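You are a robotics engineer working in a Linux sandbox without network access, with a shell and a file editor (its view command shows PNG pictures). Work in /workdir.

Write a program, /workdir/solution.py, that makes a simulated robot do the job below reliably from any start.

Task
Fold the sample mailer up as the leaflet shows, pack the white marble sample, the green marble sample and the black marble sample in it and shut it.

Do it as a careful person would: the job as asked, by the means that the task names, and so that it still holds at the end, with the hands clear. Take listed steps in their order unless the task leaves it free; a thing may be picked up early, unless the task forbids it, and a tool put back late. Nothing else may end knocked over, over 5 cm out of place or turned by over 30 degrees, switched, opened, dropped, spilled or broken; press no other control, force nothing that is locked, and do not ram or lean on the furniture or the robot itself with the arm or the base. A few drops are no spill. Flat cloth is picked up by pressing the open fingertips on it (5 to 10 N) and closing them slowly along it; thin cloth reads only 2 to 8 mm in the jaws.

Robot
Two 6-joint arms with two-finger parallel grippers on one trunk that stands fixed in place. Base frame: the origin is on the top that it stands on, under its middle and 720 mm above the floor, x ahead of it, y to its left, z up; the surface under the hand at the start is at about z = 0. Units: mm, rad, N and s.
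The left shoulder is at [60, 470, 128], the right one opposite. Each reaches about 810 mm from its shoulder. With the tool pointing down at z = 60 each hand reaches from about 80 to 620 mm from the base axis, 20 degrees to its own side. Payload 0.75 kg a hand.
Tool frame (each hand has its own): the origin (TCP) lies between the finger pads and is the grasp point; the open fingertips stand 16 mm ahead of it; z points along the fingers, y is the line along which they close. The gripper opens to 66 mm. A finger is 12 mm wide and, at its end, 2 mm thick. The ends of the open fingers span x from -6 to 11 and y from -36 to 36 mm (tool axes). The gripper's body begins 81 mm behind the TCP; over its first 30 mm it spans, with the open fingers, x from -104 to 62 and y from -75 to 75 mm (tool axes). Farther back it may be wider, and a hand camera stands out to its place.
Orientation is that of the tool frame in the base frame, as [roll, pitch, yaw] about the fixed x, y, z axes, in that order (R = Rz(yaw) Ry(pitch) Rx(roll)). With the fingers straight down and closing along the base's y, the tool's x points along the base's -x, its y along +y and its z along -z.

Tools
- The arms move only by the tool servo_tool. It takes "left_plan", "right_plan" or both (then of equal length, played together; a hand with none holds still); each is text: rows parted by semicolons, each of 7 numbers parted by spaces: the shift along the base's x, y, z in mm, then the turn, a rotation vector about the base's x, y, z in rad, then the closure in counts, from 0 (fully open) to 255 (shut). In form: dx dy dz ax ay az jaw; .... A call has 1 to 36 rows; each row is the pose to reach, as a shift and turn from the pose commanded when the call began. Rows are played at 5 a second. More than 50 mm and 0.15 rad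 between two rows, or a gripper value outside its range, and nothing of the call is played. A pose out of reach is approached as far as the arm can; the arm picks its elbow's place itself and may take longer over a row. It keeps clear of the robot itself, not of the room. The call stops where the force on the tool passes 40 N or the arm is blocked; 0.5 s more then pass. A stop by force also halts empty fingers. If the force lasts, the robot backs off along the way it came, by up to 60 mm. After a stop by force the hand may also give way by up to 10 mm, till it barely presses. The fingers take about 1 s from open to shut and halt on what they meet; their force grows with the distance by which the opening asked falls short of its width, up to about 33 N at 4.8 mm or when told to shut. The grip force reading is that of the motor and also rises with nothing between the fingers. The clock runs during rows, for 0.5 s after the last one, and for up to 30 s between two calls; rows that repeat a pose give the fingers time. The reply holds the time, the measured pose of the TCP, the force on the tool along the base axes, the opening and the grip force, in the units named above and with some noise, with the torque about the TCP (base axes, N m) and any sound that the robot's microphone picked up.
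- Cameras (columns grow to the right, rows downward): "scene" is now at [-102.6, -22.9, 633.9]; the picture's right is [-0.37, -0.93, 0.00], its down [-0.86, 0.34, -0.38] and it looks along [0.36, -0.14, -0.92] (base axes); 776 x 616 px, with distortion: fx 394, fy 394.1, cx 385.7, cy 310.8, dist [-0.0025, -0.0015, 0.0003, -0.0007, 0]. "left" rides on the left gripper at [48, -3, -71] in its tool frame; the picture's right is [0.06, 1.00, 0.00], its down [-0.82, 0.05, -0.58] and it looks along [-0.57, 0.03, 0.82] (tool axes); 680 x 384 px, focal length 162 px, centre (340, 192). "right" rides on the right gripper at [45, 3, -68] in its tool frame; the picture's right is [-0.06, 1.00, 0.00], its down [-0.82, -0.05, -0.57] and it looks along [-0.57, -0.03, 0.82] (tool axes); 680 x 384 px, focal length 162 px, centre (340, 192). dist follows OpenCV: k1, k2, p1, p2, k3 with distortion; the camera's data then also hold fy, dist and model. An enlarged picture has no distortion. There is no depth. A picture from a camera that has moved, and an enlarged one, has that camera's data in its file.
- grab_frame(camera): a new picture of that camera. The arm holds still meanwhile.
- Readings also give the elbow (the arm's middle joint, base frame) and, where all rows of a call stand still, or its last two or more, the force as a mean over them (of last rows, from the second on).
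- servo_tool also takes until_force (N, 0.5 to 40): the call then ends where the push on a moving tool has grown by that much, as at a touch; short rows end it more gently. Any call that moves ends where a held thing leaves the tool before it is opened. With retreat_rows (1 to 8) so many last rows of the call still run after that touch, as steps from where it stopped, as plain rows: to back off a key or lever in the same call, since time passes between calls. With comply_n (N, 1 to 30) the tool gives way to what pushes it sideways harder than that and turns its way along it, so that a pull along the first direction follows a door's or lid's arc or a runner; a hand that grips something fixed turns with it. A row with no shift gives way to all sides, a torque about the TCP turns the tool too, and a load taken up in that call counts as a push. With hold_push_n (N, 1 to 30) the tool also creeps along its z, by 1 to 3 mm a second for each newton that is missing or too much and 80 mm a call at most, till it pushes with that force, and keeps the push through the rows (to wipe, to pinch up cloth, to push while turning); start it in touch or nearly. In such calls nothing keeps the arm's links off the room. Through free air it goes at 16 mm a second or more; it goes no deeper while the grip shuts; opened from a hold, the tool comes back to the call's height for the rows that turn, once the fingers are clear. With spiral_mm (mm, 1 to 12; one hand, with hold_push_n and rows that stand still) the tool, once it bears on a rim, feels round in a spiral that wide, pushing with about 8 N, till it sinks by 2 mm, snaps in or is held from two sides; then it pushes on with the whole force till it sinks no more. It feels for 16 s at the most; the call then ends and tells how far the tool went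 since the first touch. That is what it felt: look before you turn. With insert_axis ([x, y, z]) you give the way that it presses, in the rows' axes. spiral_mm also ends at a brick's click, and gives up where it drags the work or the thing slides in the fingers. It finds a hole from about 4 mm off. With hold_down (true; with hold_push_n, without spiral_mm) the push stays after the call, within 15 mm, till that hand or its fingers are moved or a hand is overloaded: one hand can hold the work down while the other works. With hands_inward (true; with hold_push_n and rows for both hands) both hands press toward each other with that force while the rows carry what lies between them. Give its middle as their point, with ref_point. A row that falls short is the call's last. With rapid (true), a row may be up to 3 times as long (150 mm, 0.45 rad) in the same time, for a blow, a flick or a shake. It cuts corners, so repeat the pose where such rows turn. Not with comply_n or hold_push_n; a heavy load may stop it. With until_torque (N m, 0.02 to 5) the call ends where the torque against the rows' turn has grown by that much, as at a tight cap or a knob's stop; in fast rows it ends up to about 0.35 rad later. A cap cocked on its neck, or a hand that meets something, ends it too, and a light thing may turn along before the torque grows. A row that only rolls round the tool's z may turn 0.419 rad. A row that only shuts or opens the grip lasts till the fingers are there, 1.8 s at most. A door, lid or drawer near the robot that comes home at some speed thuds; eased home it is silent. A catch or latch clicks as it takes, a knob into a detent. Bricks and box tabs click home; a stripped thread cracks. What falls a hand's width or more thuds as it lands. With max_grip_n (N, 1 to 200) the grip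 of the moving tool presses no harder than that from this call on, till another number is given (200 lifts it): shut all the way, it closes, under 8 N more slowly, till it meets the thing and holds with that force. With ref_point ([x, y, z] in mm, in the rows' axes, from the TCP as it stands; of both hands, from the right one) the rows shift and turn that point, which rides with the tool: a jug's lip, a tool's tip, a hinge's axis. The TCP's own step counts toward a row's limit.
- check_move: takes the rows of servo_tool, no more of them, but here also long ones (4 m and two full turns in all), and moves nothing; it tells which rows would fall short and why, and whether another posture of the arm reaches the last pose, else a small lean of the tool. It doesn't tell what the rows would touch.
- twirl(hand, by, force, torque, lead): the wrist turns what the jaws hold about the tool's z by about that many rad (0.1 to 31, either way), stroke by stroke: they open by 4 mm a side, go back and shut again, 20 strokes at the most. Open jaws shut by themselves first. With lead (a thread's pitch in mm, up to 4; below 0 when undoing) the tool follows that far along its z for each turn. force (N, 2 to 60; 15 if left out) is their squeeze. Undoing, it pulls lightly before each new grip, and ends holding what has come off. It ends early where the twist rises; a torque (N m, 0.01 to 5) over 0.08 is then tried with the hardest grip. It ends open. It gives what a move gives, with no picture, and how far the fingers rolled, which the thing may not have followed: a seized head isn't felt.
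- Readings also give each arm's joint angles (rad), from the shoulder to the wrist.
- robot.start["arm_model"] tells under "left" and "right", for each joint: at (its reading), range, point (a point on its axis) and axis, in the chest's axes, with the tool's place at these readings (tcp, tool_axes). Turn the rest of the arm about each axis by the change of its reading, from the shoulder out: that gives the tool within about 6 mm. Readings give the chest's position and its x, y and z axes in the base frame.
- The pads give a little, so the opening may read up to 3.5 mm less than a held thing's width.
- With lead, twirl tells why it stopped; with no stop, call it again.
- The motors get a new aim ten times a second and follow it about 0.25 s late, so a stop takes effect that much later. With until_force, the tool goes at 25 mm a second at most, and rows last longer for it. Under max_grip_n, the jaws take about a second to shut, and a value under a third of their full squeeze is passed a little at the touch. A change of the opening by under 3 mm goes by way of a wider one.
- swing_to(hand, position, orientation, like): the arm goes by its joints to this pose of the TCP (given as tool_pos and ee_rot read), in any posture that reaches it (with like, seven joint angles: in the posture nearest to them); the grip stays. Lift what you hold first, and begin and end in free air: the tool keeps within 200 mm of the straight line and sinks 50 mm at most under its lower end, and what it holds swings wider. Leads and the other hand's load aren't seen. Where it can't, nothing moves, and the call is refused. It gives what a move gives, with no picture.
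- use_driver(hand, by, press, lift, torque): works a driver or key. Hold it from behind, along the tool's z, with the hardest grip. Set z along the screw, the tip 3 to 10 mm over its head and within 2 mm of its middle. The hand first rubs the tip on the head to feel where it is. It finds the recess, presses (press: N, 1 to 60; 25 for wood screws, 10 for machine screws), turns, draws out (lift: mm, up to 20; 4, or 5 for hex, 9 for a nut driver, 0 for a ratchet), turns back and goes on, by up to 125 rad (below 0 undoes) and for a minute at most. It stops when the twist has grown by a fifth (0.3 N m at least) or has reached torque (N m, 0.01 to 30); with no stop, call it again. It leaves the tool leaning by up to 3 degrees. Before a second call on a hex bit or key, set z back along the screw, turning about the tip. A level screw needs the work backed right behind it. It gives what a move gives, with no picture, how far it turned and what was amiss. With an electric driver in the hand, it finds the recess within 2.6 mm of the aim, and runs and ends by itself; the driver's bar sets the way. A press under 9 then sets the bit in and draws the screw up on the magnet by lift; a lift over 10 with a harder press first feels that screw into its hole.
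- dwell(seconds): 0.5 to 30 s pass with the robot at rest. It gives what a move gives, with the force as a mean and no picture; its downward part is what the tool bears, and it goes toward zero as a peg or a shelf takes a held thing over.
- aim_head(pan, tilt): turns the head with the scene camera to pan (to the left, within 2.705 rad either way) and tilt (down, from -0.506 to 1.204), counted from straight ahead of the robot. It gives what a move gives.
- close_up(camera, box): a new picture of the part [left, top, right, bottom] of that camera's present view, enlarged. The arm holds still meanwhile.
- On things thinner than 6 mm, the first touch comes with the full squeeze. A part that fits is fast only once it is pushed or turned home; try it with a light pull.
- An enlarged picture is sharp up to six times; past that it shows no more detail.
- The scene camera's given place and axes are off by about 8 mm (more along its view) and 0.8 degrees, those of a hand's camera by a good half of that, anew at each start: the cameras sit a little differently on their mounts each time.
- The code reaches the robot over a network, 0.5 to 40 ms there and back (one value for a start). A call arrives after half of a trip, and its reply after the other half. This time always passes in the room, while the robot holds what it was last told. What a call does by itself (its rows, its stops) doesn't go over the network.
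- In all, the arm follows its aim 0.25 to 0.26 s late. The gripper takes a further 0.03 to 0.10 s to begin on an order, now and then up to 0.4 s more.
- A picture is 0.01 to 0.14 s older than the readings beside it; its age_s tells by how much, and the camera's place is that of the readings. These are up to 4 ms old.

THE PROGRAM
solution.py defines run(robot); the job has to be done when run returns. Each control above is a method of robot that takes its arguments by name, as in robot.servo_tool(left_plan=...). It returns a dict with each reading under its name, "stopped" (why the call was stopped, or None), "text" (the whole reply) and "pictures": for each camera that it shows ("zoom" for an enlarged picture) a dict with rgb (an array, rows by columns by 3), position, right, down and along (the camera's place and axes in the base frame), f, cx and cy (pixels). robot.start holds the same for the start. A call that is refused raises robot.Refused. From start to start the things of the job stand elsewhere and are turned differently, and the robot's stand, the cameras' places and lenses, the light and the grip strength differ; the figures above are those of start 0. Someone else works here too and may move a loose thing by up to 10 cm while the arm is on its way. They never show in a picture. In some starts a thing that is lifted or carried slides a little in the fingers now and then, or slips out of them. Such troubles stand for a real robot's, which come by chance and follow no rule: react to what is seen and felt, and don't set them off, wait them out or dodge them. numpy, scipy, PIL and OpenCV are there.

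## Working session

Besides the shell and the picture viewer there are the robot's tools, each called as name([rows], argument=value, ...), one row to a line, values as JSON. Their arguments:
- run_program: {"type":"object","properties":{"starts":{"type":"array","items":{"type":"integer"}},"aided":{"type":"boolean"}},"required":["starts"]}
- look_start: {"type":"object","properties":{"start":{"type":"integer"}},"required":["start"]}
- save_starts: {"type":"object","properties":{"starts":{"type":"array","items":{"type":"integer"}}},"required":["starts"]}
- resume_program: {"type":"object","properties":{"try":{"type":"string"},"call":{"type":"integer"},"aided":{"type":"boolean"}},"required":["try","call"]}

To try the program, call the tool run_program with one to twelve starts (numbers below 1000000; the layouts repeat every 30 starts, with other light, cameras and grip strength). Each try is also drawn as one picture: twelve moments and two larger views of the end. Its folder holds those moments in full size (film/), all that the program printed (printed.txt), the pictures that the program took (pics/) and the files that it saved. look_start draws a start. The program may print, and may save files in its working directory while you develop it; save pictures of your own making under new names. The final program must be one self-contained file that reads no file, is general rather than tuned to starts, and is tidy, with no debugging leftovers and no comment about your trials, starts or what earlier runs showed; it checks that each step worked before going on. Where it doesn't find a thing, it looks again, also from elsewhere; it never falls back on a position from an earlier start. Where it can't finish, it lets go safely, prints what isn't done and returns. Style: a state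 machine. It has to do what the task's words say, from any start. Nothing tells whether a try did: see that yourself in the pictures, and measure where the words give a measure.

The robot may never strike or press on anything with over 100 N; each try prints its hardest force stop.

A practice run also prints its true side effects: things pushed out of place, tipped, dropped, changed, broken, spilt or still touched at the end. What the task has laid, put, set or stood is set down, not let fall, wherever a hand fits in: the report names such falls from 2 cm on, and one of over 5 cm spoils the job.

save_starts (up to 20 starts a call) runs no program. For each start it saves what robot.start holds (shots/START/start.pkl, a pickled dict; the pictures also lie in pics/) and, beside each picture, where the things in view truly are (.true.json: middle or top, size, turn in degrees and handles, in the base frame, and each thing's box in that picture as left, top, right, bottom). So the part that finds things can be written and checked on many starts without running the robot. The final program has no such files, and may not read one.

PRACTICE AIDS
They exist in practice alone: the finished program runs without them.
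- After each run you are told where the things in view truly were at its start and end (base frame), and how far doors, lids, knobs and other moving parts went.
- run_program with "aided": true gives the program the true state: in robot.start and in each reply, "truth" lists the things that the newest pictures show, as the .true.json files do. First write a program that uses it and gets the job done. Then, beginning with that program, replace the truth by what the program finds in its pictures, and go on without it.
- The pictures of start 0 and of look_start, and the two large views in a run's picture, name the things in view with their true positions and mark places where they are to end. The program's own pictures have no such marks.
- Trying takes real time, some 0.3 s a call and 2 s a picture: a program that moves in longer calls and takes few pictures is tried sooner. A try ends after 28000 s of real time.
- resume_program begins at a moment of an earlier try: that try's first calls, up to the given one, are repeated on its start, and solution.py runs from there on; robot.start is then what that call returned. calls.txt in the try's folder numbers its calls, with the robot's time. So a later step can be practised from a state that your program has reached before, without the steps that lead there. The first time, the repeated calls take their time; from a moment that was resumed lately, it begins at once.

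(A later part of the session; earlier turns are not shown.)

run_program(starts=[120,121,122,123,124,128,131,133,134,135,136,137], aided=true)

```text
start 120: the program ran to its end; ended at 1198 s after 705 calls; force stops 0; side effects: none; picture: runs/065_start120/film.png
truly, at the start (base frame, mm): sample mailer middle [109.0, -279.0, 2.0], turned -107.0 degrees; marble sample middle [293.0, 80.0, 8.0], turned 5.0 degrees; sample mailer inside top [113.0, -280.0, 3.0], turned -107.0 degrees; marble sample middle [183.0, 76.0, 8.0], turned 133.0 degrees; marble sample middle [283.0, -63.0, 8.0], turned -33.0 degrees; tumbler barrel middle [415.0, 425.0, 50.0], turned -90.0 degrees; sample mailer right lid wing middle [243.0, -423.0, 2.0], turned to 0.0 degrees (shut 90.0, open 0.0); sample mailer lid middle [271.0, -329.0, 2.0], turned to -0.0 degrees (shut 90.0, open 0.0); sample mailer tuck flap middle [348.0, -352.0, 2.0], turned to -0.0 degrees (shut 90.0, open 0.0); sample mailer back wall middle [191.0, -304.0, 2.0], turned to -0.0 degrees (shut 90.0, open 0.0); sample mailer right back ear middle [158.0, -408.0, 2.0], turned to 0.0 degrees (shut 90.0, open 0.0); thumb nut middle [395.0, 315.0, 8.0], turned 90.0 degrees; sample mailer left lid wing middle [301.0, -235.0, 2.0], turned to 0.0 degrees (shut 90.0, open 0.0); barrel lid middle [295.0, 315.0, 13.0], turned -90.0 degrees; sample mailer right outer wall middle [75.0, -391.0, 2.0], turned to -0.0 degrees (shut 90.0, open 0.0); sample mailer left back ear middle [222.0, -198.0, 2.0], turned to 0.0 degrees (shut 90.0, open 0.0)
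truly, at the end (base frame, mm): sample mailer middle [204.0, 4.0, 2.0], turned -85.0 degrees; sample mailer inside top [208.0, 5.0, 3.0], turned -85.0 degrees; barrel lid middle [295.0, 315.0, 13.0], turned -90.0 degrees; tumbler barrel middle [415.0, 425.0, 50.0], turned -90.0 degrees; bearing block middle [240.0, 585.0, 14.0], turned -93.0 degrees; thumb nut middle [395.0, 315.0, 8.0], turned 90.0 degrees; bearing block middle [240.0, 645.0, 14.0], turned -80.0 degrees; sample mailer left wall top middle [197.0, 89.0, 60.0], turned to 80.3 degrees (shut 90.0, open 0.0); sample mailer left outer wall middle [196.0, 93.0, 31.0], turned to 89.6 degrees (shut 90.0, open 0.0); sample mailer left inner wall middle [197.0, 86.0, 32.0], turned to 98.9 degrees (shut 90.0, open 0.0); bearing block middle [240.0, 705.0, 14.0], turned -98.0 degrees; sample mailer left lid wing middle [201.0, 77.0, 36.0], turned to 100.7 degrees (shut 90.0, open 0.0); sample mailer left front ear middle [164.0, 86.0, 30.0], turned to 89.5 degrees (shut 90.0, open 0.0); tumbler frame middle [365.0, 663.0, 48.0], turned -90.0 degrees; sample mailer right wall top middle [212.0, -80.0, 60.0], turned to 81.4 degrees (shut 90.0, open 0.0); leaflet middle [596.0, -225.0, 133.0], turned -97.0 degrees
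truly, parts that move: sample mailer right lid wing turns from 90 (shut) to 0 (open) degrees: 0 at the start, -2.9 to 166.7 on the way, 98 at the end; sample mailer lid turns from 90 (shut) to 0 (open) degrees: -0 at the start, -0.4 to 94.3 on the way, 94.2 at the end; sample mailer tuck flap turns from 90 (shut) to 0 (open) degrees: -0 at the start, -6.5 to 111.5 on the way, 84.9 at the end; sample mailer back wall turns from 90 (shut) to 0 (open) degrees: -0 at the start, -0.1 to 143.4 on the way, 88.2 at the end; sample mailer right back ear turns from 90 (shut) to 0 (open) degrees: 0 at the start, -15.2 to 127.9 on the way, 89.5 at the end; sample mailer left lid wing turns from 90 (shut) to 0 (open) degrees: 0 at the start, -3.6 to 172 on the way, 100.7 at the end; sample mailer right outer wall turns from 90 (shut) to 0 (open) degrees: -0 at the start, -0.1 to 90.3 on the way, 89.6 at the end; sample mailer left back ear turns from 90 (shut) to 0 (open) degrees: 0 at the start, -15.2 to 129.9 on the way, 89.5 at the end
The mailer is folded, packed and shut.

start 121: the program ran to its end; ended at 1252 s after 737 calls; force stops 0; side effects: none; picture: runs/065_start121/film.png
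truly, at the start (base frame, mm): sample mailer middle [74.0, -260.0, 2.0], turned -85.0 degrees; marble sample middle [231.0, 52.0, 8.0], turned 55.0 degrees; sample mailer inside top [78.0, -260.0, 3.0], turned -85.0 degrees; marble sample middle [269.0, -78.0, 8.0], turned -172.0 degrees; marble sample middle [369.0, 60.0, 8.0], turned -118.0 degrees; tumbler barrel middle [415.0, 425.0, 50.0], turned -90.0 degrees; thumb nut middle [395.0, 315.0, 8.0], turned 90.0 degrees; sample mailer right lid wing middle [252.0, -344.0, 2.0], turned to 0.0 degrees (shut 90.0, open 0.0); barrel lid middle [295.0, 315.0, 13.0], turned -90.0 degrees; tumbler frame middle [365.0, 663.0, 48.0], turned -90.0 degrees; sample mailer tuck flap middle [323.0, -239.0, 2.0], turned to -0.0 degrees (shut 90.0, open 0.0); leaflet middle [629.0, 640.0, 133.0], turned -90.0 degrees; bearing block middle [240.0, 645.0, 14.0], turned -80.0 degrees; sample mailer right back ear middle [167.0, -363.0, 2.0], turned to 0.0 degrees (shut 90.0, open 0.0); sample mailer lid middle [243.0, -246.0, 2.0], turned to -0.0 degrees (shut 90.0, open 0.0); leaflet middle [602.0, -196.0, 133.0], turned -85.0 degrees
truly, at the end (base frame, mm): sample mailer middle [213.0, 1.0, 2.0], turned -87.0 degrees; sample mailer inside top [217.0, 1.0, 3.0], turned -87.0 degrees; barrel lid middle [295.0, 315.0, 13.0], turned -90.0 degrees; tumbler barrel middle [415.0, 425.0, 50.0], turned -90.0 degrees; bearing block middle [240.0, 585.0, 14.0], turned -93.0 degrees; thumb nut middle [395.0, 315.0, 8.0], turned 90.0 degrees; bearing block middle [240.0, 645.0, 14.0], turned -80.0 degrees; sample mailer left wall top middle [210.0, 86.0, 60.0], turned to 80.5 degrees (shut 90.0, open 0.0); sample mailer left outer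 wall middle [209.0, 89.0, 31.0], turned to 89.6 degrees (shut 90.0, open 0.0); bearing block middle [240.0, 705.0, 14.0], turned -98.0 degrees; sample mailer left inner wall middle [210.0, 82.0, 32.0], turned to 98.7 degrees (shut 90.0, open 0.0); sample mailer left front ear middle [177.0, 84.0, 30.0], turned to 89.5 degrees (shut 90.0, open 0.0); sample mailer left lid wing middle [214.0, 74.0, 36.0], turned to 100.1 degrees (shut 90.0, open 0.0); tumbler frame middle [365.0, 663.0, 48.0], turned -90.0 degrees; sample mailer right wall top middle [217.0, -85.0, 60.0], turned to 80.4 degrees (shut 90.0, open 0.0); sample mailer right outer wall middle [218.0, -88.0, 31.0], turned to 89.6 degrees (shut 90.0, open 0.0)
truly, parts that move: sample mailer right lid wing turns from 90 (shut) to 0 (open) degrees: 0 at the start, -2.9 to 171.2 on the way, 97.5 at the end; sample mailer tuck flap turns from 90 (shut) to 0 (open) degrees: -0 at the start, -6 to 108.4 on the way, 84.8 at the end; sample mailer right back ear turns from 90 (shut) to 0 (open) degrees: 0 at the start, -20.9 to 130.8 on the way, 89.5 at the end; sample mailer lid turns from 90 (shut) to 0 (open) degrees: -0 at the start, -0.3 to 94.4 on the way, 94.4 at the end; sample mailer right outer wall turns from 90 (shut) to 0 (open) degrees: -0 at the start, -0.8 to 90 on the way, 89.6 at the end; sample mailer back wall turns from 90 (shut) to 0 (open) degrees: -0 at the start, -0 to 145.5 on the way, 88 at the end; sample mailer left lid wing turns from 90 (shut) to 0 (open) degrees: 0 at the start, -3.3 to 169.2 on the way, 100.1 at the end; sample mailer left back ear turns from 90 (shut) to 0 (open) degrees: 0 at the start, -20.9 to 130.7 on the way, 89.5 at the end
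The mailer is folded, packed and shut.

start 122: the program ran to its end; ended at 1293 s after 775 calls; force stops 1, the hardest at 40 N; side effects: none; picture: runs/065_start122/film.png
truly, at the start (base frame, mm): sample mailer middle [72.0, -255.0, 2.0], turned -96.0 degrees; marble sample middle [472.0, 5.0, 8.0], turned -123.0 degrees; sample mailer inside top [76.0, -256.0, 3.0], turned -96.0 degrees; marble sample middle [234.0, 56.0, 8.0], turned 136.0 degrees; marble sample middle [126.0, 25.0, 8.0], turned -139.0 degrees; tumbler barrel middle [415.0, 425.0, 50.0], turned -90.0 degrees; sample mailer right lid wing middle [231.0, -371.0, 2.0], turned to 0.0 degrees (shut 90.0, open 0.0); sample mailer tuck flap middle [320.0, -282.0, 2.0], turned to -0.0 degrees (shut 90.0, open 0.0); sample mailer lid middle [241.0, -273.0, 2.0], turned to -0.0 degrees (shut 90.0, open 0.0); thumb nut middle [395.0, 315.0, 8.0], turned 90.0 degrees; sample mailer right back ear middle [144.0, -373.0, 2.0], turned to 0.0 degrees (shut 90.0, open 0.0); barrel lid middle [295.0, 315.0, 13.0], turned -90.0 degrees; bearing block middle [240.0, 585.0, 14.0], turned -93.0 degrees; sample mailer back wall middle [157.0, -264.0, 2.0], turned to -0.0 degrees (shut 90.0, open 0.0); leaflet middle [519.0, -279.0, 133.0], turned -100.0 degrees; tumbler frame middle [365.0, 663.0, 48.0], turned -90.0 degrees
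truly, at the end (base frame, mm): sample mailer middle [197.0, -4.0, 2.0], turned -89.0 degrees; sample mailer inside top [201.0, -4.0, 3.0], turned -89.0 degrees; barrel lid middle [295.0, 315.0, 13.0], turned -90.0 degrees; tumbler barrel middle [415.0, 425.0, 50.0], turned -90.0 degrees; bearing block middle [240.0, 585.0, 14.0], turned -93.0 degrees; thumb nut middle [395.0, 315.0, 8.0], turned 90.0 degrees; leaflet middle [521.0, -279.0, 133.0], turned -100.0 degrees; bearing block middle [240.0, 645.0, 14.0], turned -80.0 degrees; sample mailer left wall top middle [196.0, 81.0, 60.0], turned to 79.9 degrees (shut 90.0, open 0.0); sample mailer left outer wall middle [196.0, 84.0, 31.0], turned to 89.6 degrees (shut 90.0, open 0.0); bearing block middle [240.0, 705.0, 14.0], turned -98.0 degrees; sample mailer left inner wall middle [196.0, 77.0, 32.0], turned to 99.3 degrees (shut 90.0, open 0.0); sample mailer left front ear middle [163.0, 80.0, 30.0], turned to 89.5 degrees (shut 90.0, open 0.0); sample mailer left lid wing middle [200.0, 69.0, 36.0], turned to 99.5 degrees (shut 90.0, open 0.0); tumbler frame middle [365.0, 663.0, 48.0], turned -90.0 degrees; sample mailer right wall top middle [199.0, -90.0, 60.0], turned to 81.6 degrees (shut 90.0, open 0.0)
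truly, parts that move: sample mailer right lid wing turns from 90 (shut) to 0 (open) degrees: 0 at the start, -2.7 to 166.5 on the way, 99.7 at the end; sample mailer tuck flap turns from 90 (shut) to 0 (open) degrees: -0 at the start, -7.9 to 111.5 on the way, 84 at the end; sample mailer lid turns from 90 (shut) to 0 (open) degrees: -0 at the start, -0.2 to 95.1 on the way, 95.1 at the end; sample mailer right back ear turns from 90 (shut) to 0 (open) degrees: 0 at the start, -18.7 to 133.1 on the way, 89.5 at the end; sample mailer back wall turns from 90 (shut) to 0 (open) degrees: -0 at the start, -0 to 144.7 on the way, 87.3 at the end; sample mailer left inner wall turns from 90 (shut) to 0 (open) degrees: 0 at the start, 0 to 109.8 on the way, 99.3 at the end; sample mailer left wall top turns from 90 (shut) to 0 (open) degrees: 0 at the start, -0.3 to 89.6 on the way, 79.9 at the end; sample mailer left back ear turns from 90 (shut) to 0 (open) degrees: 0 at the start, -18.7 to 123.7 on the way, 89.5 at the end
The mailer is folded, packed and shut.

start 123: the program ran to its end; ended at 1226 s after 718 calls; force stops 1, the hardest at 40 N; side effects: none; picture: runs/065_start123/film.png
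truly, at the start (base frame, mm): sample mailer middle [63.0, -210.0, 2.0], turned -76.0 degrees; marble sample middle [270.0, 44.0, 8.0], turned 75.0 degrees; sample mailer inside top [67.0, -209.0, 3.0], turned -76.0 degrees; marble sample middle [388.0, -59.0, 8.0], turned -133.0 degrees; marble sample middle [352.0, 62.0, 8.0], turned 178.0 degrees; sample mailer left lid wing middle [205.0, -74.0, 2.0], turned to 0.0 degrees (shut 90.0, open 0.0); sample mailer tuck flap middle [305.0, -150.0, 2.0], turned to -0.0 degrees (shut 90.0, open 0.0); sample mailer right lid wing middle [252.0, -265.0, 2.0], turned to 0.0 degrees (shut 90.0, open 0.0); sample mailer lid middle [228.0, -169.0, 2.0], turned to -0.0 degrees (shut 90.0, open 0.0); sample mailer left back ear middle [119.0, -83.0, 2.0], turned to 0.0 degrees (shut 90.0, open 0.0); sample mailer right back ear middle [171.0, -296.0, 2.0], turned to 0.0 degrees (shut 90.0, open 0.0); sample mailer back wall middle [146.0, -189.0, 2.0], turned to -0.0 degrees (shut 90.0, open 0.0); sample mailer right inner wall middle [106.0, -386.0, 2.0], turned to 0.0 degrees (shut 90.0, open 0.0); sample mailer right wall top middle [99.0, -355.0, 2.0], turned to 0.0 degrees (shut 90.0, open 0.0); sample mailer right outer wall middle [91.0, -324.0, 2.0], turned to -0.0 degrees (shut 90.0, open 0.0); sample mailer left wall top middle [27.0, -64.0, 2.0], turned to 0.0 degrees (shut 90.0, open 0.0)
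truly, at the end (base frame, mm): sample mailer middle [204.0, -3.0, 2.0], turned -89.0 degrees; sample mailer inside top [208.0, -3.0, 3.0], turned -89.0 degrees; barrel lid middle [295.0, 315.0, 13.0], turned -90.0 degrees; tumbler barrel middle [415.0, 425.0, 50.0], turned -90.0 degrees; bearing block middle [240.0, 585.0, 14.0], turned -93.0 degrees; thumb nut middle [395.0, 315.0, 8.0], turned 90.0 degrees; bearing block middle [240.0, 645.0, 14.0], turned -80.0 degrees; sample mailer left wall top middle [203.0, 82.0, 60.0], turned to 80.4 degrees (shut 90.0, open 0.0); bearing block middle [240.0, 705.0, 14.0], turned -98.0 degrees; sample mailer left outer wall middle [203.0, 86.0, 31.0], turned to 89.6 degrees (shut 90.0, open 0.0); tumbler frame middle [365.0, 663.0, 48.0], turned -90.0 degrees; sample mailer left inner wall middle [203.0, 79.0, 32.0], turned to 98.8 degrees (shut 90.0, open 0.0); sample mailer left front ear middle [171.0, 82.0, 30.0], turned to 89.5 degrees (shut 90.0, open 0.0); sample mailer left lid wing middle [207.0, 71.0, 36.0], turned to 99.0 degrees (shut 90.0, open 0.0); sample mailer right wall top middle [205.0, -88.0, 60.0], turned to 80.6 degrees (shut 90.0, open 0.0); leaflet middle [607.0, -270.0, 133.0], turned -94.0 degrees
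truly, parts that move: sample mailer left lid wing turns from 90 (shut) to 0 (open) degrees: 0 at the start, -2.3 to 165.9 on the way, 99 at the end; sample mailer tuck flap turns from 90 (shut) to 0 (open) degrees: -0 at the start, -6.4 to 108.6 on the way, 84.6 at the end; sample mailer right lid wing turns from 90 (shut) to 0 (open) degrees: 0 at the start, -3.2 to 168 on the way, 100.3 at the end; sample mailer lid turns from 90 (shut) to 0 (open) degrees: -0 at the start, -0.3 to 94.5 on the way, 94.5 at the end; sample mailer left back ear turns from 90 (shut) to 0 (open) degrees: 0 at the start, -20.2 to 125 on the way, 89.5 at the end; sample mailer right back ear turns from 90 (shut) to 0 (open) degrees: 0 at the start, -20.2 to 131.4 on the way, 89.5 at the end; sample mailer back wall turns from 90 (shut) to 0 (open) degrees: -0 at the start, -0 to 145.3 on the way, 87.9 at the end; sample mailer right inner wall turns from 90 (shut) to 0 (open) degrees: 0 at the start, 0 to 109.9 on the way, 98.6 at the end
The mailer is folded, packed and shut.

start 124: the program ran to its end; ended at 1267 s after 723 calls; force stops 0; side effects: none; picture: runs/065_start124/film.png
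truly, at the start (base frame, mm): sample mailer middle [91.0, -269.0, 2.0], turned -108.0 degrees; marble sample middle [362.0, -88.0, 8.0], turned 136.0 degrees; sample mailer inside top [95.0, -270.0, 3.0], turned -108.0 degrees; marble sample middle [171.0, -30.0, 8.0], turned 154.0 degrees; marble sample middle [406.0, 58.0, 8.0], turned -23.0 degrees; tumbler barrel middle [415.0, 375.0, 50.0], turned -90.0 degrees; tumbler frame middle [365.0, 613.0, 48.0], turned -90.0 degrees; bearing block middle [240.0, 535.0, 14.0], turned -93.0 degrees; leaflet middle [628.0, 590.0, 133.0], turned -90.0 degrees; thumb nut middle [395.0, 265.0, 8.0], turned 90.0 degrees; barrel lid middle [295.0, 265.0, 13.0], turned -90.0 degrees; sample mailer lid middle [252.0, -321.0, 2.0], turned to -0.0 degrees (shut 90.0, open 0.0); sample mailer tuck flap middle [329.0, -346.0, 2.0], turned to -0.0 degrees (shut 90.0, open 0.0); sample mailer right lid wing middle [223.0, -415.0, 2.0], turned to 0.0 degrees (shut 90.0, open 0.0); sample mailer back wall middle [173.0, -295.0, 2.0], turned to -0.0 degrees (shut 90.0, open 0.0); sample mailer right back ear middle [137.0, -399.0, 2.0], turned to 0.0 degrees (shut 90.0, open 0.0)
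truly, at the end (base frame, mm): sample mailer middle [226.0, 4.0, 2.0], turned -89.0 degrees; sample mailer inside top [230.0, 4.0, 3.0], turned -89.0 degrees; bearing block middle [240.0, 535.0, 14.0], turned -93.0 degrees; barrel lid middle [294.0, 271.0, 13.0], turned -90.0 degrees; tumbler barrel middle [415.0, 375.0, 50.0], turned -90.0 degrees; bearing block middle [240.0, 595.0, 14.0], turned -80.0 degrees; thumb nut middle [395.0, 265.0, 8.0], turned 90.0 degrees; bearing block middle [240.0, 655.0, 14.0], turned -98.0 degrees; tumbler frame middle [365.0, 613.0, 48.0], turned -90.0 degrees; sample mailer left wall top middle [224.0, 89.0, 60.0], turned to 81.6 degrees (shut 90.0, open 0.0); sample mailer left outer wall middle [224.0, 93.0, 31.0], turned to 89.6 degrees (shut 90.0, open 0.0); sample mailer left inner wall middle [224.0, 86.0, 32.0], turned to 97.7 degrees (shut 90.0, open 0.0); sample mailer left front ear middle [192.0, 89.0, 30.0], turned to 89.5 degrees (shut 90.0, open 0.0); sample mailer left lid wing middle [228.0, 77.0, 36.0], turned to 100.5 degrees (shut 90.0, open 0.0); leaflet middle [585.0, -275.0, 133.0], turned -98.0 degrees; bearing block middle [240.0, 715.0, 14.0], turned -85.0 degrees
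truly, parts that move: sample mailer lid turns from 90 (shut) to 0 (open) degrees: -0 at the start, -0 to 94.1 on the way, 94.1 at the end; sample mailer tuck flap turns from 90 (shut) to 0 (open) degrees: -0 at the start, -8.4 to 108.6 on the way, 85.1 at the end; sample mailer right lid wing turns from 90 (shut) to 0 (open) degrees: 0 at the start, -2 to 169.2 on the way, 99.3 at the end; sample mailer back wall turns from 90 (shut) to 0 (open) degrees: -0 at the start, -0.1 to 145.3 on the way, 88.3 at the end; sample mailer right back ear turns from 90 (shut) to 0 (open) degrees: 0 at the start, -20.3 to 129.1 on the way, 89.5 at the end; sample mailer left lid wing turns from 90 (shut) to 0 (open) degrees: 0 at the start, -3.9 to 168.5 on the way, 100.5 at the end; sample mailer left inner wall turns from 90 (shut) to 0 (open) degrees: 0 at the start, 0 to 109.5 on the way, 97.7 at the end; sample mailer right outer wall turns from 90 (shut) to 0 (open) degrees: -0 at the start, -0.2 to 90 on the way, 89.6 at the end
The mailer is folded, packed and shut.

start 128: the program ran to its end; ended at 1321 s after 766 calls; force stops 2, the hardest at 50 N; side effects: none; picture: runs/065_start128/film.png
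truly, at the start (base frame, mm): sample mailer middle [200.0, -261.0, 2.0], turned -85.0 degrees; marble sample middle [264.0, -31.0, 8.0], turned 39.0 degrees; sample mailer inside top [204.0, -261.0, 3.0], turned -85.0 degrees; marble sample middle [401.0, -92.0, 8.0], turned -7.0 degrees; marble sample middle [259.0, 165.0, 8.0], turned -79.0 degrees; sample mailer left inner wall middle [185.0, -80.0, 2.0], turned to 0.0 degrees (shut 90.0, open 0.0); sample mailer left back ear middle [275.0, -145.0, 2.0], turned to 0.0 degrees (shut 90.0, open 0.0); sample mailer left wall top middle [187.0, -112.0, 2.0], turned to 0.0 degrees (shut 90.0, open 0.0); sample mailer left lid wing middle [361.0, -149.0, 2.0], turned to 0.0 degrees (shut 90.0, open 0.0); sample mailer left outer wall middle [190.0, -144.0, 2.0], turned to -0.0 degrees (shut 90.0, open 0.0); sample mailer right lid wing middle [378.0, -345.0, 2.0], turned to 0.0 degrees (shut 90.0, open 0.0); sample mailer right back ear middle [293.0, -364.0, 2.0], turned to 0.0 degrees (shut 90.0, open 0.0); sample mailer left front ear middle [107.0, -159.0, 2.0], turned to -0.0 degrees (shut 90.0, open 0.0); sample mailer lid middle [369.0, -247.0, 2.0], turned to -0.0 degrees (shut 90.0, open 0.0); sample mailer back wall middle [285.0, -254.0, 2.0], turned to -0.0 degrees (shut 90.0, open 0.0); sample mailer right outer wall middle [210.0, -379.0, 2.0], turned to -0.0 degrees (shut 90.0, open 0.0)
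truly, at the end (base frame, mm): sample mailer middle [204.0, -6.0, 2.0], turned -85.0 degrees; sample mailer inside top [208.0, -5.0, 3.0], turned -85.0 degrees; barrel lid middle [295.0, 315.0, 13.0], turned -90.0 degrees; tumbler barrel middle [415.0, 425.0, 50.0], turned -90.0 degrees; bearing block middle [240.0, 585.0, 14.0], turned -93.0 degrees; thumb nut middle [395.0, 315.0, 8.0], turned 90.0 degrees; bearing block middle [240.0, 645.0, 14.0], turned -80.0 degrees; sample mailer left wall top middle [197.0, 79.0, 60.0], turned to 80.0 degrees (shut 90.0, open 0.0); sample mailer left outer wall middle [197.0, 82.0, 31.0], turned to 89.6 degrees (shut 90.0, open 0.0); bearing block middle [240.0, 705.0, 14.0], turned -98.0 degrees; sample mailer left inner wall middle [197.0, 75.0, 32.0], turned to 99.2 degrees (shut 90.0, open 0.0); sample mailer left front ear middle [164.0, 76.0, 30.0], turned to 89.5 degrees (shut 90.0, open 0.0); sample mailer left lid wing middle [202.0, 67.0, 36.0], turned to 100.5 degrees (shut 90.0, open 0.0); tumbler frame middle [365.0, 663.0, 48.0], turned -90.0 degrees; sample mailer right wall top middle [212.0, -91.0, 60.0], turned to 83.4 degrees (shut 90.0, open 0.0); leaflet middle [580.0, -216.0, 133.0], turned -86.0 degrees
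truly, parts that move: sample mailer left inner wall turns from 90 (shut) to 0 (open) degrees: 0 at the start, -0.8 to 110 on the way, 99.2 at the end; sample mailer left back ear turns from 90 (shut) to 0 (open) degrees: 0 at the start, -23.3 to 126.5 on the way, 89.5 at the end; sample mailer left wall top turns from 90 (shut) to 0 (open) degrees: 0 at the start, -1.1 to 90.7 on the way, 80 at the end; sample mailer left lid wing turns from 90 (shut) to 0 (open) degrees: 0 at the start, -4.2 to 170.1 on the way, 100.5 at the end; sample mailer left outer wall turns from 90 (shut) to 0 (open) degrees: -0 at the start, -1.7 to 90.1 on the way, 89.6 at the end; sample mailer right lid wing turns from 90 (shut) to 0 (open) degrees: 0 at the start, -2.6 to 169.6 on the way, 99.5 at the end; sample mailer right back ear turns from 90 (shut) to 0 (open) degrees: 0 at the start, -23.3 to 130.5 on the way, 89.5 at the end; sample mailer left front ear turns from 90 (shut) to 0 (open) degrees: -0 at the start, -44.7 to 134.9 on the way, 89.5 at the end
The mailer is folded, packed and shut.

start 131: the program ran to its end; ended at 1428 s after 867 calls; force stops 0; side effects: none; picture: runs/065_start131/film.png
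truly, at the start (base frame, mm): sample mailer middle [98.0, -298.0, 2.0], turned -86.0 degrees; marble sample middle [264.0, -32.0, 8.0], turned 88.0 degrees; sample mailer inside top [102.0, -298.0, 3.0], turned -86.0 degrees; marble sample middle [328.0, 62.0, 8.0], turned -142.0 degrees; marble sample middle [353.0, -52.0, 8.0], turned 77.0 degrees; tumbler barrel middle [415.0, 425.0, 50.0], turned -90.0 degrees; sample mailer lid middle [268.0, -287.0, 2.0], turned to -0.0 degrees (shut 90.0, open 0.0); sample mailer right lid wing middle [275.0, -385.0, 2.0], turned to 0.0 degrees (shut 90.0, open 0.0); sample mailer tuck flap middle [348.0, -281.0, 2.0], turned to -0.0 degrees (shut 90.0, open 0.0); leaflet middle [498.0, -245.0, 133.0], turned -89.0 degrees; sample mailer back wall middle [184.0, -292.0, 2.0], turned to -0.0 degrees (shut 90.0, open 0.0); thumb nut middle [395.0, 315.0, 8.0], turned 90.0 degrees; sample mailer right back ear middle [190.0, -402.0, 2.0], turned to 0.0 degrees (shut 90.0, open 0.0); sample mailer left lid wing middle [262.0, -189.0, 2.0], turned to 0.0 degrees (shut 90.0, open 0.0); barrel lid middle [295.0, 315.0, 13.0], turned -90.0 degrees; bearing block middle [240.0, 585.0, 14.0], turned -93.0 degrees
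truly, at the end (base frame, mm): sample mailer middle [210.0, -1.0, 2.0], turned -86.0 degrees; sample mailer inside top [214.0, -1.0, 3.0], turned -86.0 degrees; barrel lid middle [295.0, 315.0, 13.0], turned -90.0 degrees; tumbler barrel middle [415.0, 425.0, 50.0], turned -90.0 degrees; bearing block middle [240.0, 585.0, 14.0], turned -93.0 degrees; thumb nut middle [395.0, 315.0, 8.0], turned 90.0 degrees; bearing block middle [240.0, 645.0, 14.0], turned -80.0 degrees; leaflet middle [500.0, -245.0, 133.0], turned -89.0 degrees; sample mailer left wall top middle [204.0, 84.0, 60.0], turned to 80.6 degrees (shut 90.0, open 0.0); sample mailer left outer wall middle [204.0, 87.0, 31.0], turned to 89.6 degrees (shut 90.0, open 0.0); bearing block middle [240.0, 705.0, 14.0], turned -98.0 degrees; sample mailer left inner wall middle [205.0, 80.0, 32.0], turned to 98.6 degrees (shut 90.0, open 0.0); tumbler frame middle [365.0, 663.0, 48.0], turned -90.0 degrees; sample mailer left front ear middle [172.0, 82.0, 30.0], turned to 89.5 degrees (shut 90.0, open 0.0); sample mailer left lid wing middle [209.0, 73.0, 36.0], turned to 99.3 degrees (shut 90.0, open 0.0); sample mailer right wall top middle [215.0, -86.0, 60.0], turned to 82.7 degrees (shut 90.0, open 0.0)
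truly, parts that move: sample mailer lid turns from 90 (shut) to 0 (open) degrees: -0 at the start, -0.5 to 94.6 on the way, 94.5 at the end; sample mailer right lid wing turns from 90 (shut) to 0 (open) degrees: 0 at the start, -3.4 to 165.9 on the way, 98.7 at the end; sample mailer tuck flap turns from 90 (shut) to 0 (open) degrees: -0 at the start, -6.7 to 108.1 on the way, 84.6 at the end; sample mailer back wall turns from 90 (shut) to 0 (open) degrees: -0 at the start, -0 to 146.8 on the way, 87.9 at the end; sample mailer right back ear turns from 90 (shut) to 0 (open) degrees: 0 at the start, -24.1 to 126.5 on the way, 89.5 at the end; sample mailer left lid wing turns from 90 (shut) to 0 (open) degrees: 0 at the start, -1.6 to 168.7 on the way, 99.3 at the end; sample mailer right outer wall turns from 90 (shut) to 0 (open) degrees: -0 at the start, -0.2 to 90.3 on the way, 89.5 at the end; sample mailer right inner wall turns from 90 (shut) to 0 (open) degrees: 0 at the start, -0.1 to 109.4 on the way, 96.6 at the end
The mailer is folded, packed and shut.

start 133: the program ran to its end; ended at 1177 s after 681 calls; force stops 0; side effects: none; picture: runs/065_start133/film.png
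truly, at the start (base frame, mm): sample mailer middle [89.0, -215.0, 2.0], turned -81.0 degrees; marble sample middle [199.0, 66.0, 8.0], turned -53.0 degrees; sample mailer inside top [93.0, -215.0, 3.0], turned -81.0 degrees; marble sample middle [349.0, -64.0, 8.0], turned 36.0 degrees; marble sample middle [313.0, 55.0, 8.0], turned -179.0 degrees; sample mailer left lid wing middle [243.0, -92.0, 2.0], turned to 0.0 degrees (shut 90.0, open 0.0); sample mailer left back ear middle [156.0, -94.0, 2.0], turned to 0.0 degrees (shut 90.0, open 0.0); sample mailer right lid wing middle [273.0, -287.0, 2.0], turned to 0.0 degrees (shut 90.0, open 0.0); sample mailer tuck flap middle [336.0, -178.0, 2.0], turned to -0.0 degrees (shut 90.0, open 0.0); sample mailer lid middle [257.0, -190.0, 2.0], turned to -0.0 degrees (shut 90.0, open 0.0); sample mailer right back ear middle [189.0, -311.0, 2.0], turned to 0.0 degrees (shut 90.0, open 0.0); sample mailer left inner wall middle [62.0, -36.0, 2.0], turned to 0.0 degrees (shut 90.0, open 0.0); sample mailer right inner wall middle [117.0, -395.0, 2.0], turned to 0.0 degrees (shut 90.0, open 0.0); sample mailer left wall top middle [67.0, -67.0, 2.0], turned to 0.0 degrees (shut 90.0, open 0.0); sample mailer right wall top middle [112.0, -363.0, 2.0], turned to 0.0 degrees (shut 90.0, open 0.0); sample mailer back wall middle [174.0, -202.0, 2.0], turned to -0.0 degrees (shut 90.0, open 0.0)
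truly, at the end (base frame, mm): sample mailer middle [225.0, -2.0, 2.0], turned -88.0 degrees; sample mailer inside top [229.0, -2.0, 3.0], turned -88.0 degrees; barrel lid middle [295.0, 315.0, 13.0], turned -90.0 degrees; tumbler barrel middle [415.0, 425.0, 50.0], turned -90.0 degrees; bearing block middle [240.0, 585.0, 14.0], turned -93.0 degrees; thumb nut middle [395.0, 315.0, 8.0], turned 90.0 degrees; bearing block middle [240.0, 645.0, 14.0], turned -80.0 degrees; sample mailer left wall top middle [221.0, 83.0, 60.0], turned to 80.6 degrees (shut 90.0, open 0.0); sample mailer left outer wall middle [221.0, 86.0, 31.0], turned to 89.6 degrees (shut 90.0, open 0.0); bearing block middle [240.0, 705.0, 14.0], turned -98.0 degrees; sample mailer left inner wall middle [222.0, 79.0, 32.0], turned to 98.6 degrees (shut 90.0, open 0.0); sample mailer left front ear middle [189.0, 82.0, 30.0], turned to 89.5 degrees (shut 90.0, open 0.0); tumbler frame middle [365.0, 663.0, 48.0], turned -90.0 degrees; sample mailer left lid wing middle [224.0, 71.0, 36.0], turned to 100.2 degrees (shut 90.0, open 0.0); sample mailer right wall top middle [228.0, -87.0, 60.0], turned to 81.3 degrees (shut 90.0, open 0.0); leaflet middle [581.0, -208.0, 133.0], turned -84.0 degrees
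truly, parts that move: sample mailer left lid wing turns from 90 (shut) to 0 (open) degrees: 0 at the start, -4.3 to 169.4 on the way, 100.2 at the end; sample mailer left back ear turns from 90 (shut) to 0 (open) degrees: 0 at the start, -20.1 to 127.1 on the way, 89.5 at the end; sample mailer right lid wing turns from 90 (shut) to 0 (open) degrees: 0 at the start, -2.6 to 166.5 on the way, 99 at the end; sample mailer tuck flap turns from 90 (shut) to 0 (open) degrees: -0 at the start, -8.8 to 113 on the way, 86 at the end; sample mailer lid turns from 90 (shut) to 0 (open) degrees: -0 at the start, -0.1 to 93.4 on the way, 93.3 at the end; sample mailer right back ear turns from 90 (shut) to 0 (open) degrees: 0 at the start, -20.1 to 132.5 on the way, 89.5 at the end; sample mailer left inner wall turns from 90 (shut) to 0 (open) degrees: 0 at the start, 0 to 109.7 on the way, 98.6 at the end; sample mailer right inner wall turns from 90 (shut) to 0 (open) degrees: 0 at the start, 0 to 109.2 on the way, 97.9 at the end
The mailer is folded, packed and shut.

start 134: the program ran to its end; ended at 1236 s after 757 calls; force stops 0; side effects: none; picture: runs/065_start134/film.png
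truly, at the start (base frame, mm): sample mailer middle [48.0, -274.0, 2.0], turned -102.0 degrees; marble sample middle [243.0, 7.0, 8.0], turned -78.0 degrees; sample mailer inside top [52.0, -275.0, 3.0], turned -102.0 degrees; marble sample middle [275.0, -87.0, 8.0], turned -58.0 degrees; marble sample middle [370.0, 44.0, 8.0], turned -60.0 degrees; sample mailer tuck flap middle [292.0, -327.0, 2.0], turned to -0.0 degrees (shut 90.0, open 0.0); sample mailer right lid wing middle [193.0, -406.0, 2.0], turned to 0.0 degrees (shut 90.0, open 0.0); sample mailer lid middle [213.0, -310.0, 2.0], turned to -0.0 degrees (shut 90.0, open 0.0); sample mailer left lid wing middle [235.0, -214.0, 2.0], turned to 0.0 degrees (shut 90.0, open 0.0); sample mailer left back ear middle [153.0, -185.0, 2.0], turned to 0.0 degrees (shut 90.0, open 0.0); sample mailer left inner wall middle [86.0, -97.0, 2.0], turned to 0.0 degrees (shut 90.0, open 0.0); sample mailer right back ear middle [107.0, -399.0, 2.0], turned to 0.0 degrees (shut 90.0, open 0.0); sample mailer back wall middle [131.0, -292.0, 2.0], turned to -0.0 degrees (shut 90.0, open 0.0); sample mailer left wall top middle [79.0, -128.0, 2.0], turned to 0.0 degrees (shut 90.0, open 0.0); sample mailer left outer wall middle [73.0, -159.0, 2.0], turned to -0.0 degrees (shut 90.0, open 0.0); leaflet middle [583.0, -140.0, 133.0], turned -78.0 degrees
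truly, at the end (base frame, mm): sample mailer middle [209.0, -6.0, 2.0], turned -85.0 degrees; sample mailer inside top [213.0, -5.0, 3.0], turned -85.0 degrees; barrel lid middle [295.0, 315.0, 13.0], turned -90.0 degrees; tumbler barrel middle [415.0, 425.0, 50.0], turned -90.0 degrees; bearing block middle [240.0, 585.0, 14.0], turned -93.0 degrees; thumb nut middle [395.0, 315.0, 8.0], turned 90.0 degrees; bearing block middle [240.0, 645.0, 14.0], turned -80.0 degrees; sample mailer left wall top middle [202.0, 79.0, 60.0], turned to 80.5 degrees (shut 90.0, open 0.0); sample mailer left outer wall middle [202.0, 83.0, 31.0], turned to 89.6 degrees (shut 90.0, open 0.0); bearing block middle [240.0, 705.0, 14.0], turned -98.0 degrees; sample mailer left inner wall middle [202.0, 76.0, 32.0], turned to 98.7 degrees (shut 90.0, open 0.0); sample mailer left front ear middle [170.0, 77.0, 30.0], turned to 89.5 degrees (shut 90.0, open 0.0); sample mailer left lid wing middle [208.0, 68.0, 36.0], turned to 100.0 degrees (shut 90.0, open 0.0); tumbler frame middle [365.0, 663.0, 48.0], turned -90.0 degrees; sample mailer right wall top middle [216.0, -91.0, 60.0], turned to 81.3 degrees (shut 90.0, open 0.0); sample mailer right outer wall middle [216.0, -94.0, 31.0], turned to 89.6 degrees (shut 90.0, open 0.0)
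truly, parts that move: sample mailer tuck flap turns from 90 (shut) to 0 (open) degrees: -0 at the start, -7.4 to 111.7 on the way, 83.3 at the end; sample mailer right lid wing turns from 90 (shut) to 0 (open) degrees: 0 at the start, -3.1 to 166.5 on the way, 99.3 at the end; sample mailer lid turns from 90 (shut) to 0 (open) degrees: -0 at the start, -0.3 to 95.7 on the way, 95.7 at the end; sample mailer left lid wing turns from 90 (shut) to 0 (open) degrees: 0 at the start, -3.3 to 169 on the way, 100 at the end; sample mailer left back ear turns from 90 (shut) to 0 (open) degrees: 0 at the start, -21 to 125.4 on the way, 89.5 at the end; sample mailer left inner wall turns from 90 (shut) to 0 (open) degrees: 0 at the start, 0 to 109.4 on the way, 98.7 at the end; sample mailer right back ear turns from 90 (shut) to 0 (open) degrees: 0 at the start, -21 to 132.6 on the way, 89.5 at the end; sample mailer back wall turns from 90 (shut) to 0 (open) degrees: -0 at the start, -0.1 to 145.6 on the way, 86.7 at the end
The mailer is folded, packed and shut.

start 135: the program ran to its end; ended at 1186 s after 703 calls; force stops 0; side effects: none; picture: runs/065_start135/film.png
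truly, at the start (base frame, mm): sample mailer middle [49.0, -168.0, 2.0], turned -99.0 degrees; marble sample middle [406.0, 25.0, 8.0], turned 5.0 degrees; sample mailer inside top [53.0, -168.0, 3.0], turned -99.0 degrees; marble sample middle [388.0, -48.0, 8.0], turned -180.0 degrees; marble sample middle [261.0, 101.0, 8.0], turned -48.0 degrees; sample mailer left lid wing middle [233.0, -97.0, 2.0], turned to 0.0 degrees (shut 90.0, open 0.0); sample mailer left back ear middle [149.0, -72.0, 2.0], turned to 0.0 degrees (shut 90.0, open 0.0); sample mailer lid middle [216.0, -194.0, 2.0], turned to -0.0 degrees (shut 90.0, open 0.0); sample mailer tuck flap middle [296.0, -207.0, 2.0], turned to -0.0 degrees (shut 90.0, open 0.0); sample mailer left inner wall middle [77.0, 12.0, 2.0], turned to 0.0 degrees (shut 90.0, open 0.0); sample mailer left wall top middle [72.0, -20.0, 2.0], turned to 0.0 degrees (shut 90.0, open 0.0); sample mailer left outer wall middle [67.0, -52.0, 2.0], turned to -0.0 degrees (shut 90.0, open 0.0); sample mailer back wall middle [134.0, -181.0, 2.0], turned to -0.0 degrees (shut 90.0, open 0.0); sample mailer right lid wing middle [202.0, -291.0, 2.0], turned to 0.0 degrees (shut 90.0, open 0.0); leaflet middle [594.0, -217.0, 133.0], turned -86.0 degrees; sample mailer right back ear middle [115.0, -289.0, 2.0], turned to 0.0 degrees (shut 90.0, open 0.0)
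truly, at the end (base frame, mm): sample mailer middle [225.0, -1.0, 2.0], turned -89.0 degrees; sample mailer inside top [229.0, -1.0, 3.0], turned -89.0 degrees; barrel lid middle [295.0, 315.0, 13.0], turned -90.0 degrees; tumbler barrel middle [415.0, 425.0, 50.0], turned -90.0 degrees; bearing block middle [240.0, 585.0, 14.0], turned -93.0 degrees; thumb nut middle [395.0, 315.0, 8.0], turned 90.0 degrees; bearing block middle [240.0, 645.0, 14.0], turned -80.0 degrees; sample mailer left wall top middle [224.0, 84.0, 60.0], turned to 81.9 degrees (shut 90.0, open 0.0); sample mailer left outer wall middle [224.0, 87.0, 31.0], turned to 89.6 degrees (shut 90.0, open 0.0); bearing block middle [240.0, 705.0, 14.0], turned -98.0 degrees; sample mailer left inner wall middle [224.0, 80.0, 32.0], turned to 97.3 degrees (shut 90.0, open 0.0); sample mailer left lid wing middle [227.0, 72.0, 36.0], turned to 99.5 degrees (shut 90.0, open 0.0); tumbler frame middle [365.0, 663.0, 48.0], turned -90.0 degrees; sample mailer right wall top middle [226.0, -87.0, 60.0], turned to 81.4 degrees (shut 90.0, open 0.0); leaflet middle [594.0, -217.0, 133.0], turned -86.0 degrees; sample mailer right outer wall middle [226.0, -90.0, 31.0], turned to 89.6 degrees (shut 90.0, open 0.0)
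truly, parts that move: sample mailer left lid wing turns from 90 (shut) to 0 (open) degrees: 0 at the start, -3.9 to 167.3 on the way, 99.5 at the end; sample mailer left back ear turns from 90 (shut) to 0 (open) degrees: 0 at the start, -22.6 to 130.8 on the way, 89.5 at the end; sample mailer lid turns from 90 (shut) to 0 (open) degrees: -0 at the start, -0.4 to 93.9 on the way, 93.9 at the end; sample mailer tuck flap turns from 90 (shut) to 0 (open) degrees: -0 at the start, -5.9 to 103.3 on the way, 85.4 at the end; sample mailer left inner wall turns from 90 (shut) to 0 (open) degrees: 0 at the start, 0 to 109.5 on the way, 97.3 at the end; sample mailer left wall top turns from 90 (shut) to 0 (open) degrees: 0 at the start, -0.2 to 93.2 on the way, 81.9 at the end; sample mailer left outer wall turns from 90 (shut) to 0 (open) degrees: -0 at the start, -0.1 to 90.4 on the way, 89.6 at the end; sample mailer back wall turns from 90 (shut) to 0 (open) degrees: -0 at the start, -0 to 146.2 on the way, 88.5 at the end
The mailer is folded, packed and shut.

start 136: the program ran to its end; ended at 43 s after 64 calls; force stops 0; side effects: none; picture: runs/065_start136/film.png
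truly, at the start (base frame, mm): sample mailer middle [192.0, -247.0, 2.0], turned -122.0 degrees; marble sample middle [230.0, 10.0, 8.0], turned 22.0 degrees; sample mailer inside top [196.0, -249.0, 3.0], turned -122.0 degrees; marble sample middle [364.0, -67.0, 8.0], turned -74.0 degrees; marble sample middle [333.0, 32.0, 8.0], turned 60.0 degrees; sample mailer left inner wall middle [289.0, -93.0, 2.0], turned to 0.0 degrees (shut 90.0, open 0.0); sample mailer left wall top middle [272.0, -120.0, 2.0], turned to 0.0 degrees (shut 90.0, open 0.0); sample mailer left outer wall middle [255.0, -148.0, 2.0], turned to -0.0 degrees (shut 90.0, open 0.0); sample mailer left front ear middle [180.0, -109.0, 2.0], turned to -0.0 degrees (shut 90.0, open 0.0); sample mailer left back ear middle [322.0, -199.0, 2.0], turned to 0.0 degrees (shut 90.0, open 0.0); sample mailer lid middle [335.0, -337.0, 2.0], turned to -0.0 degrees (shut 90.0, open 0.0); sample mailer right lid wing middle [284.0, -421.0, 2.0], turned to 0.0 degrees (shut 90.0, open 0.0); sample mailer front wall middle [120.0, -201.0, 2.0], turned to 0.0 degrees (shut 90.0, open 0.0); sample mailer back wall middle [265.0, -293.0, 2.0], turned to -0.0 degrees (shut 90.0, open 0.0); sample mailer tuck flap middle [403.0, -380.0, 2.0], turned to -0.0 degrees (shut 90.0, open 0.0); sample mailer right back ear middle [205.0, -385.0, 2.0], turned to 0.0 degrees (shut 90.0, open 0.0)
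truly, at the end (base frame, mm): sample mailer middle [192.0, -247.0, 2.0], turned -122.0 degrees; marble sample middle [230.0, 10.0, 8.0], turned 22.0 degrees; sample mailer inside top [196.0, -249.0, 3.0], turned -122.0 degrees; marble sample middle [364.0, -67.0, 8.0], turned -74.0 degrees; marble sample middle [333.0, 32.0, 8.0], turned 60.0 degrees; barrel lid middle [295.0, 315.0, 13.0], turned -90.0 degrees; sample mailer right lid wing middle [284.0, -421.0, 2.0], turned to 0.0 degrees (shut 90.0, open 0.0); sample mailer right back ear middle [205.0, -385.0, 2.0], turned to 0.0 degrees (shut 90.0, open 0.0); tumbler barrel middle [415.0, 425.0, 50.0], turned -90.0 degrees; sample mailer lid middle [335.0, -337.0, 2.0], turned to -0.0 degrees (shut 90.0, open 0.0); sample mailer back wall middle [265.0, -293.0, 2.0], turned to -0.0 degrees (shut 90.0, open 0.0); bearing block middle [240.0, 585.0, 14.0], turned -93.0 degrees; sample mailer tuck flap middle [403.0, -380.0, 2.0], turned to -0.0 degrees (shut 90.0, open 0.0); thumb nut middle [395.0, 315.0, 8.0], turned 90.0 degrees; sample mailer right outer wall middle [129.0, -346.0, 2.0], turned to -0.0 degrees (shut 90.0, open 0.0); sample mailer right wall top middle [112.0, -374.0, 2.0], turned to 0.0 degrees (shut 90.0, open 0.0)
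truly, parts that move: sample mailer left inner wall turns from 90 (shut) to 0 (open) degrees: 0 at the start, 0 to 0 on the way, 0 at the end; sample mailer left wall top turns from 90 (shut) to 0 (open) degrees: 0 at the start, 0 to 0 on the way, 0 at the end; sample mailer left outer wall turns from 90 (shut) to 0 (open) degrees: -0 at the start, -0 to -0 on the way, -0 at the end; sample mailer left front ear turns from 90 (shut) to 0 (open) degrees: -0 at the start, -0 to -0 on the way, -0 at the end; sample mailer left back ear turns from 90 (shut) to 0 (open) degrees: 0 at the start, 0 to 0 on the way, 0 at the end; sample mailer lid turns from 90 (shut) to 0 (open) degrees: -0 at the start, -0 to -0 on the way, -0 at the end; sample mailer right lid wing turns from 90 (shut) to 0 (open) degrees: 0 at the start, 0 to 0 on the way, 0 at the end; sample mailer front wall turns from 90 (shut) to 0 (open) degrees: 0 at the start, 0 to 0 on the way, 0 at the end
Not done: finding the mailer and the samples; making room for the mailer; sliding the blank between the arms; calibrating the arms; choosing where to fold; sliding the blank to that place; raising the front wall; raising the back wall; turning the mailer square; folding the ears in; rolling and locking the side walls; packing the samples; pushing the samples together; bending the tuck flap; shutting the lid (the mailer is not to be seen).

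start 137: the program ran to its end; ended at 1243 s after 744 calls; force stops 0; side effects: none; picture: runs/065_start137/film.png
truly, at the start (base frame, mm): sample mailer middle [61.0, -285.0, 2.0], turned -73.0 degrees; marble sample middle [266.0, -11.0, 8.0], turned -158.0 degrees; sample mailer inside top [65.0, -284.0, 3.0], turned -73.0 degrees; marble sample middle [419.0, 94.0, 8.0], turned -171.0 degrees; marble sample middle [157.0, 151.0, 8.0], turned 11.0 degrees; tumbler barrel middle [415.0, 425.0, 50.0], turned -90.0 degrees; sample mailer right lid wing middle [253.0, -328.0, 2.0], turned to 0.0 degrees (shut 90.0, open 0.0); thumb nut middle [395.0, 315.0, 8.0], turned 90.0 degrees; sample mailer right back ear middle [174.0, -365.0, 2.0], turned to 0.0 degrees (shut 90.0, open 0.0); barrel lid middle [295.0, 315.0, 13.0], turned -90.0 degrees; leaflet middle [521.0, -255.0, 133.0], turned -69.0 degrees; bearing block middle [240.0, 585.0, 14.0], turned -93.0 degrees; sample mailer lid middle [223.0, -234.0, 2.0], turned to -0.0 degrees (shut 90.0, open 0.0); sample mailer tuck flap middle [300.0, -210.0, 2.0], turned to -0.0 degrees (shut 90.0, open 0.0); tumbler frame middle [365.0, 663.0, 48.0], turned -90.0 degrees; sample mailer right inner wall middle [115.0, -458.0, 2.0], turned to 0.0 degrees (shut 90.0, open 0.0)
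truly, at the end (base frame, mm): sample mailer middle [198.0, 3.0, 2.0], turned -85.0 degrees; sample mailer inside top [202.0, 3.0, 3.0], turned -85.0 degrees; barrel lid middle [295.0, 315.0, 13.0], turned -90.0 degrees; tumbler barrel middle [415.0, 425.0, 50.0], turned -90.0 degrees; bearing block middle [240.0, 585.0, 14.0], turned -93.0 degrees; thumb nut middle [395.0, 315.0, 8.0], turned 90.0 degrees; bearing block middle [240.0, 645.0, 14.0], turned -80.0 degrees; leaflet middle [524.0, -254.0, 133.0], turned -70.0 degrees; sample mailer left wall top middle [191.0, 88.0, 60.0], turned to 80.5 degrees (shut 90.0, open 0.0); bearing block middle [240.0, 705.0, 14.0], turned -98.0 degrees; sample mailer left outer wall middle [191.0, 91.0, 31.0], turned to 89.6 degrees (shut 90.0, open 0.0); sample mailer left inner wall middle [191.0, 84.0, 32.0], turned to 98.7 degrees (shut 90.0, open 0.0); tumbler frame middle [365.0, 663.0, 48.0], turned -90.0 degrees; sample mailer left lid wing middle [195.0, 77.0, 36.0], turned to 99.8 degrees (shut 90.0, open 0.0); sample mailer left front ear middle [158.0, 85.0, 30.0], turned to 89.5 degrees (shut 90.0, open 0.0); sample mailer right wall top middle [206.0, -82.0, 60.0], turned to 81.6 degrees (shut 90.0, open 0.0)
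truly, parts that move: sample mailer right lid wing turns from 90 (shut) to 0 (open) degrees: 0 at the start, -0.4 to 166.6 on the way, 98.6 at the end; sample mailer right back ear turns from 90 (shut) to 0 (open) degrees: 0 at the start, -23.5 to 132.2 on the way, 89.5 at the end; sample mailer lid turns from 90 (shut) to 0 (open) degrees: -0 at the start, -0.2 to 94.5 on the way, 94.4 at the end; sample mailer tuck flap turns from 90 (shut) to 0 (open) degrees: -0 at the start, -7.7 to 110.5 on the way, 84.7 at the end; sample mailer right inner wall turns from 90 (shut) to 0 (open) degrees: 0 at the start, 0 to 109.8 on the way, 97.6 at the end; sample mailer right outer wall turns from 90 (shut) to 0 (open) degrees: -0 at the start, -0.2 to 90.1 on the way, 89.6 at the end; sample mailer back wall turns from 90 (shut) to 0 (open) degrees: -0 at the start, -0.1 to 146.5 on the way, 88 at the end; sample mailer right wall top turns from 90 (shut) to 0 (open) degrees: 0 at the start, -0.2 to 98 on the way, 81.6 at the end
The mailer is folded, packed and shut.
```

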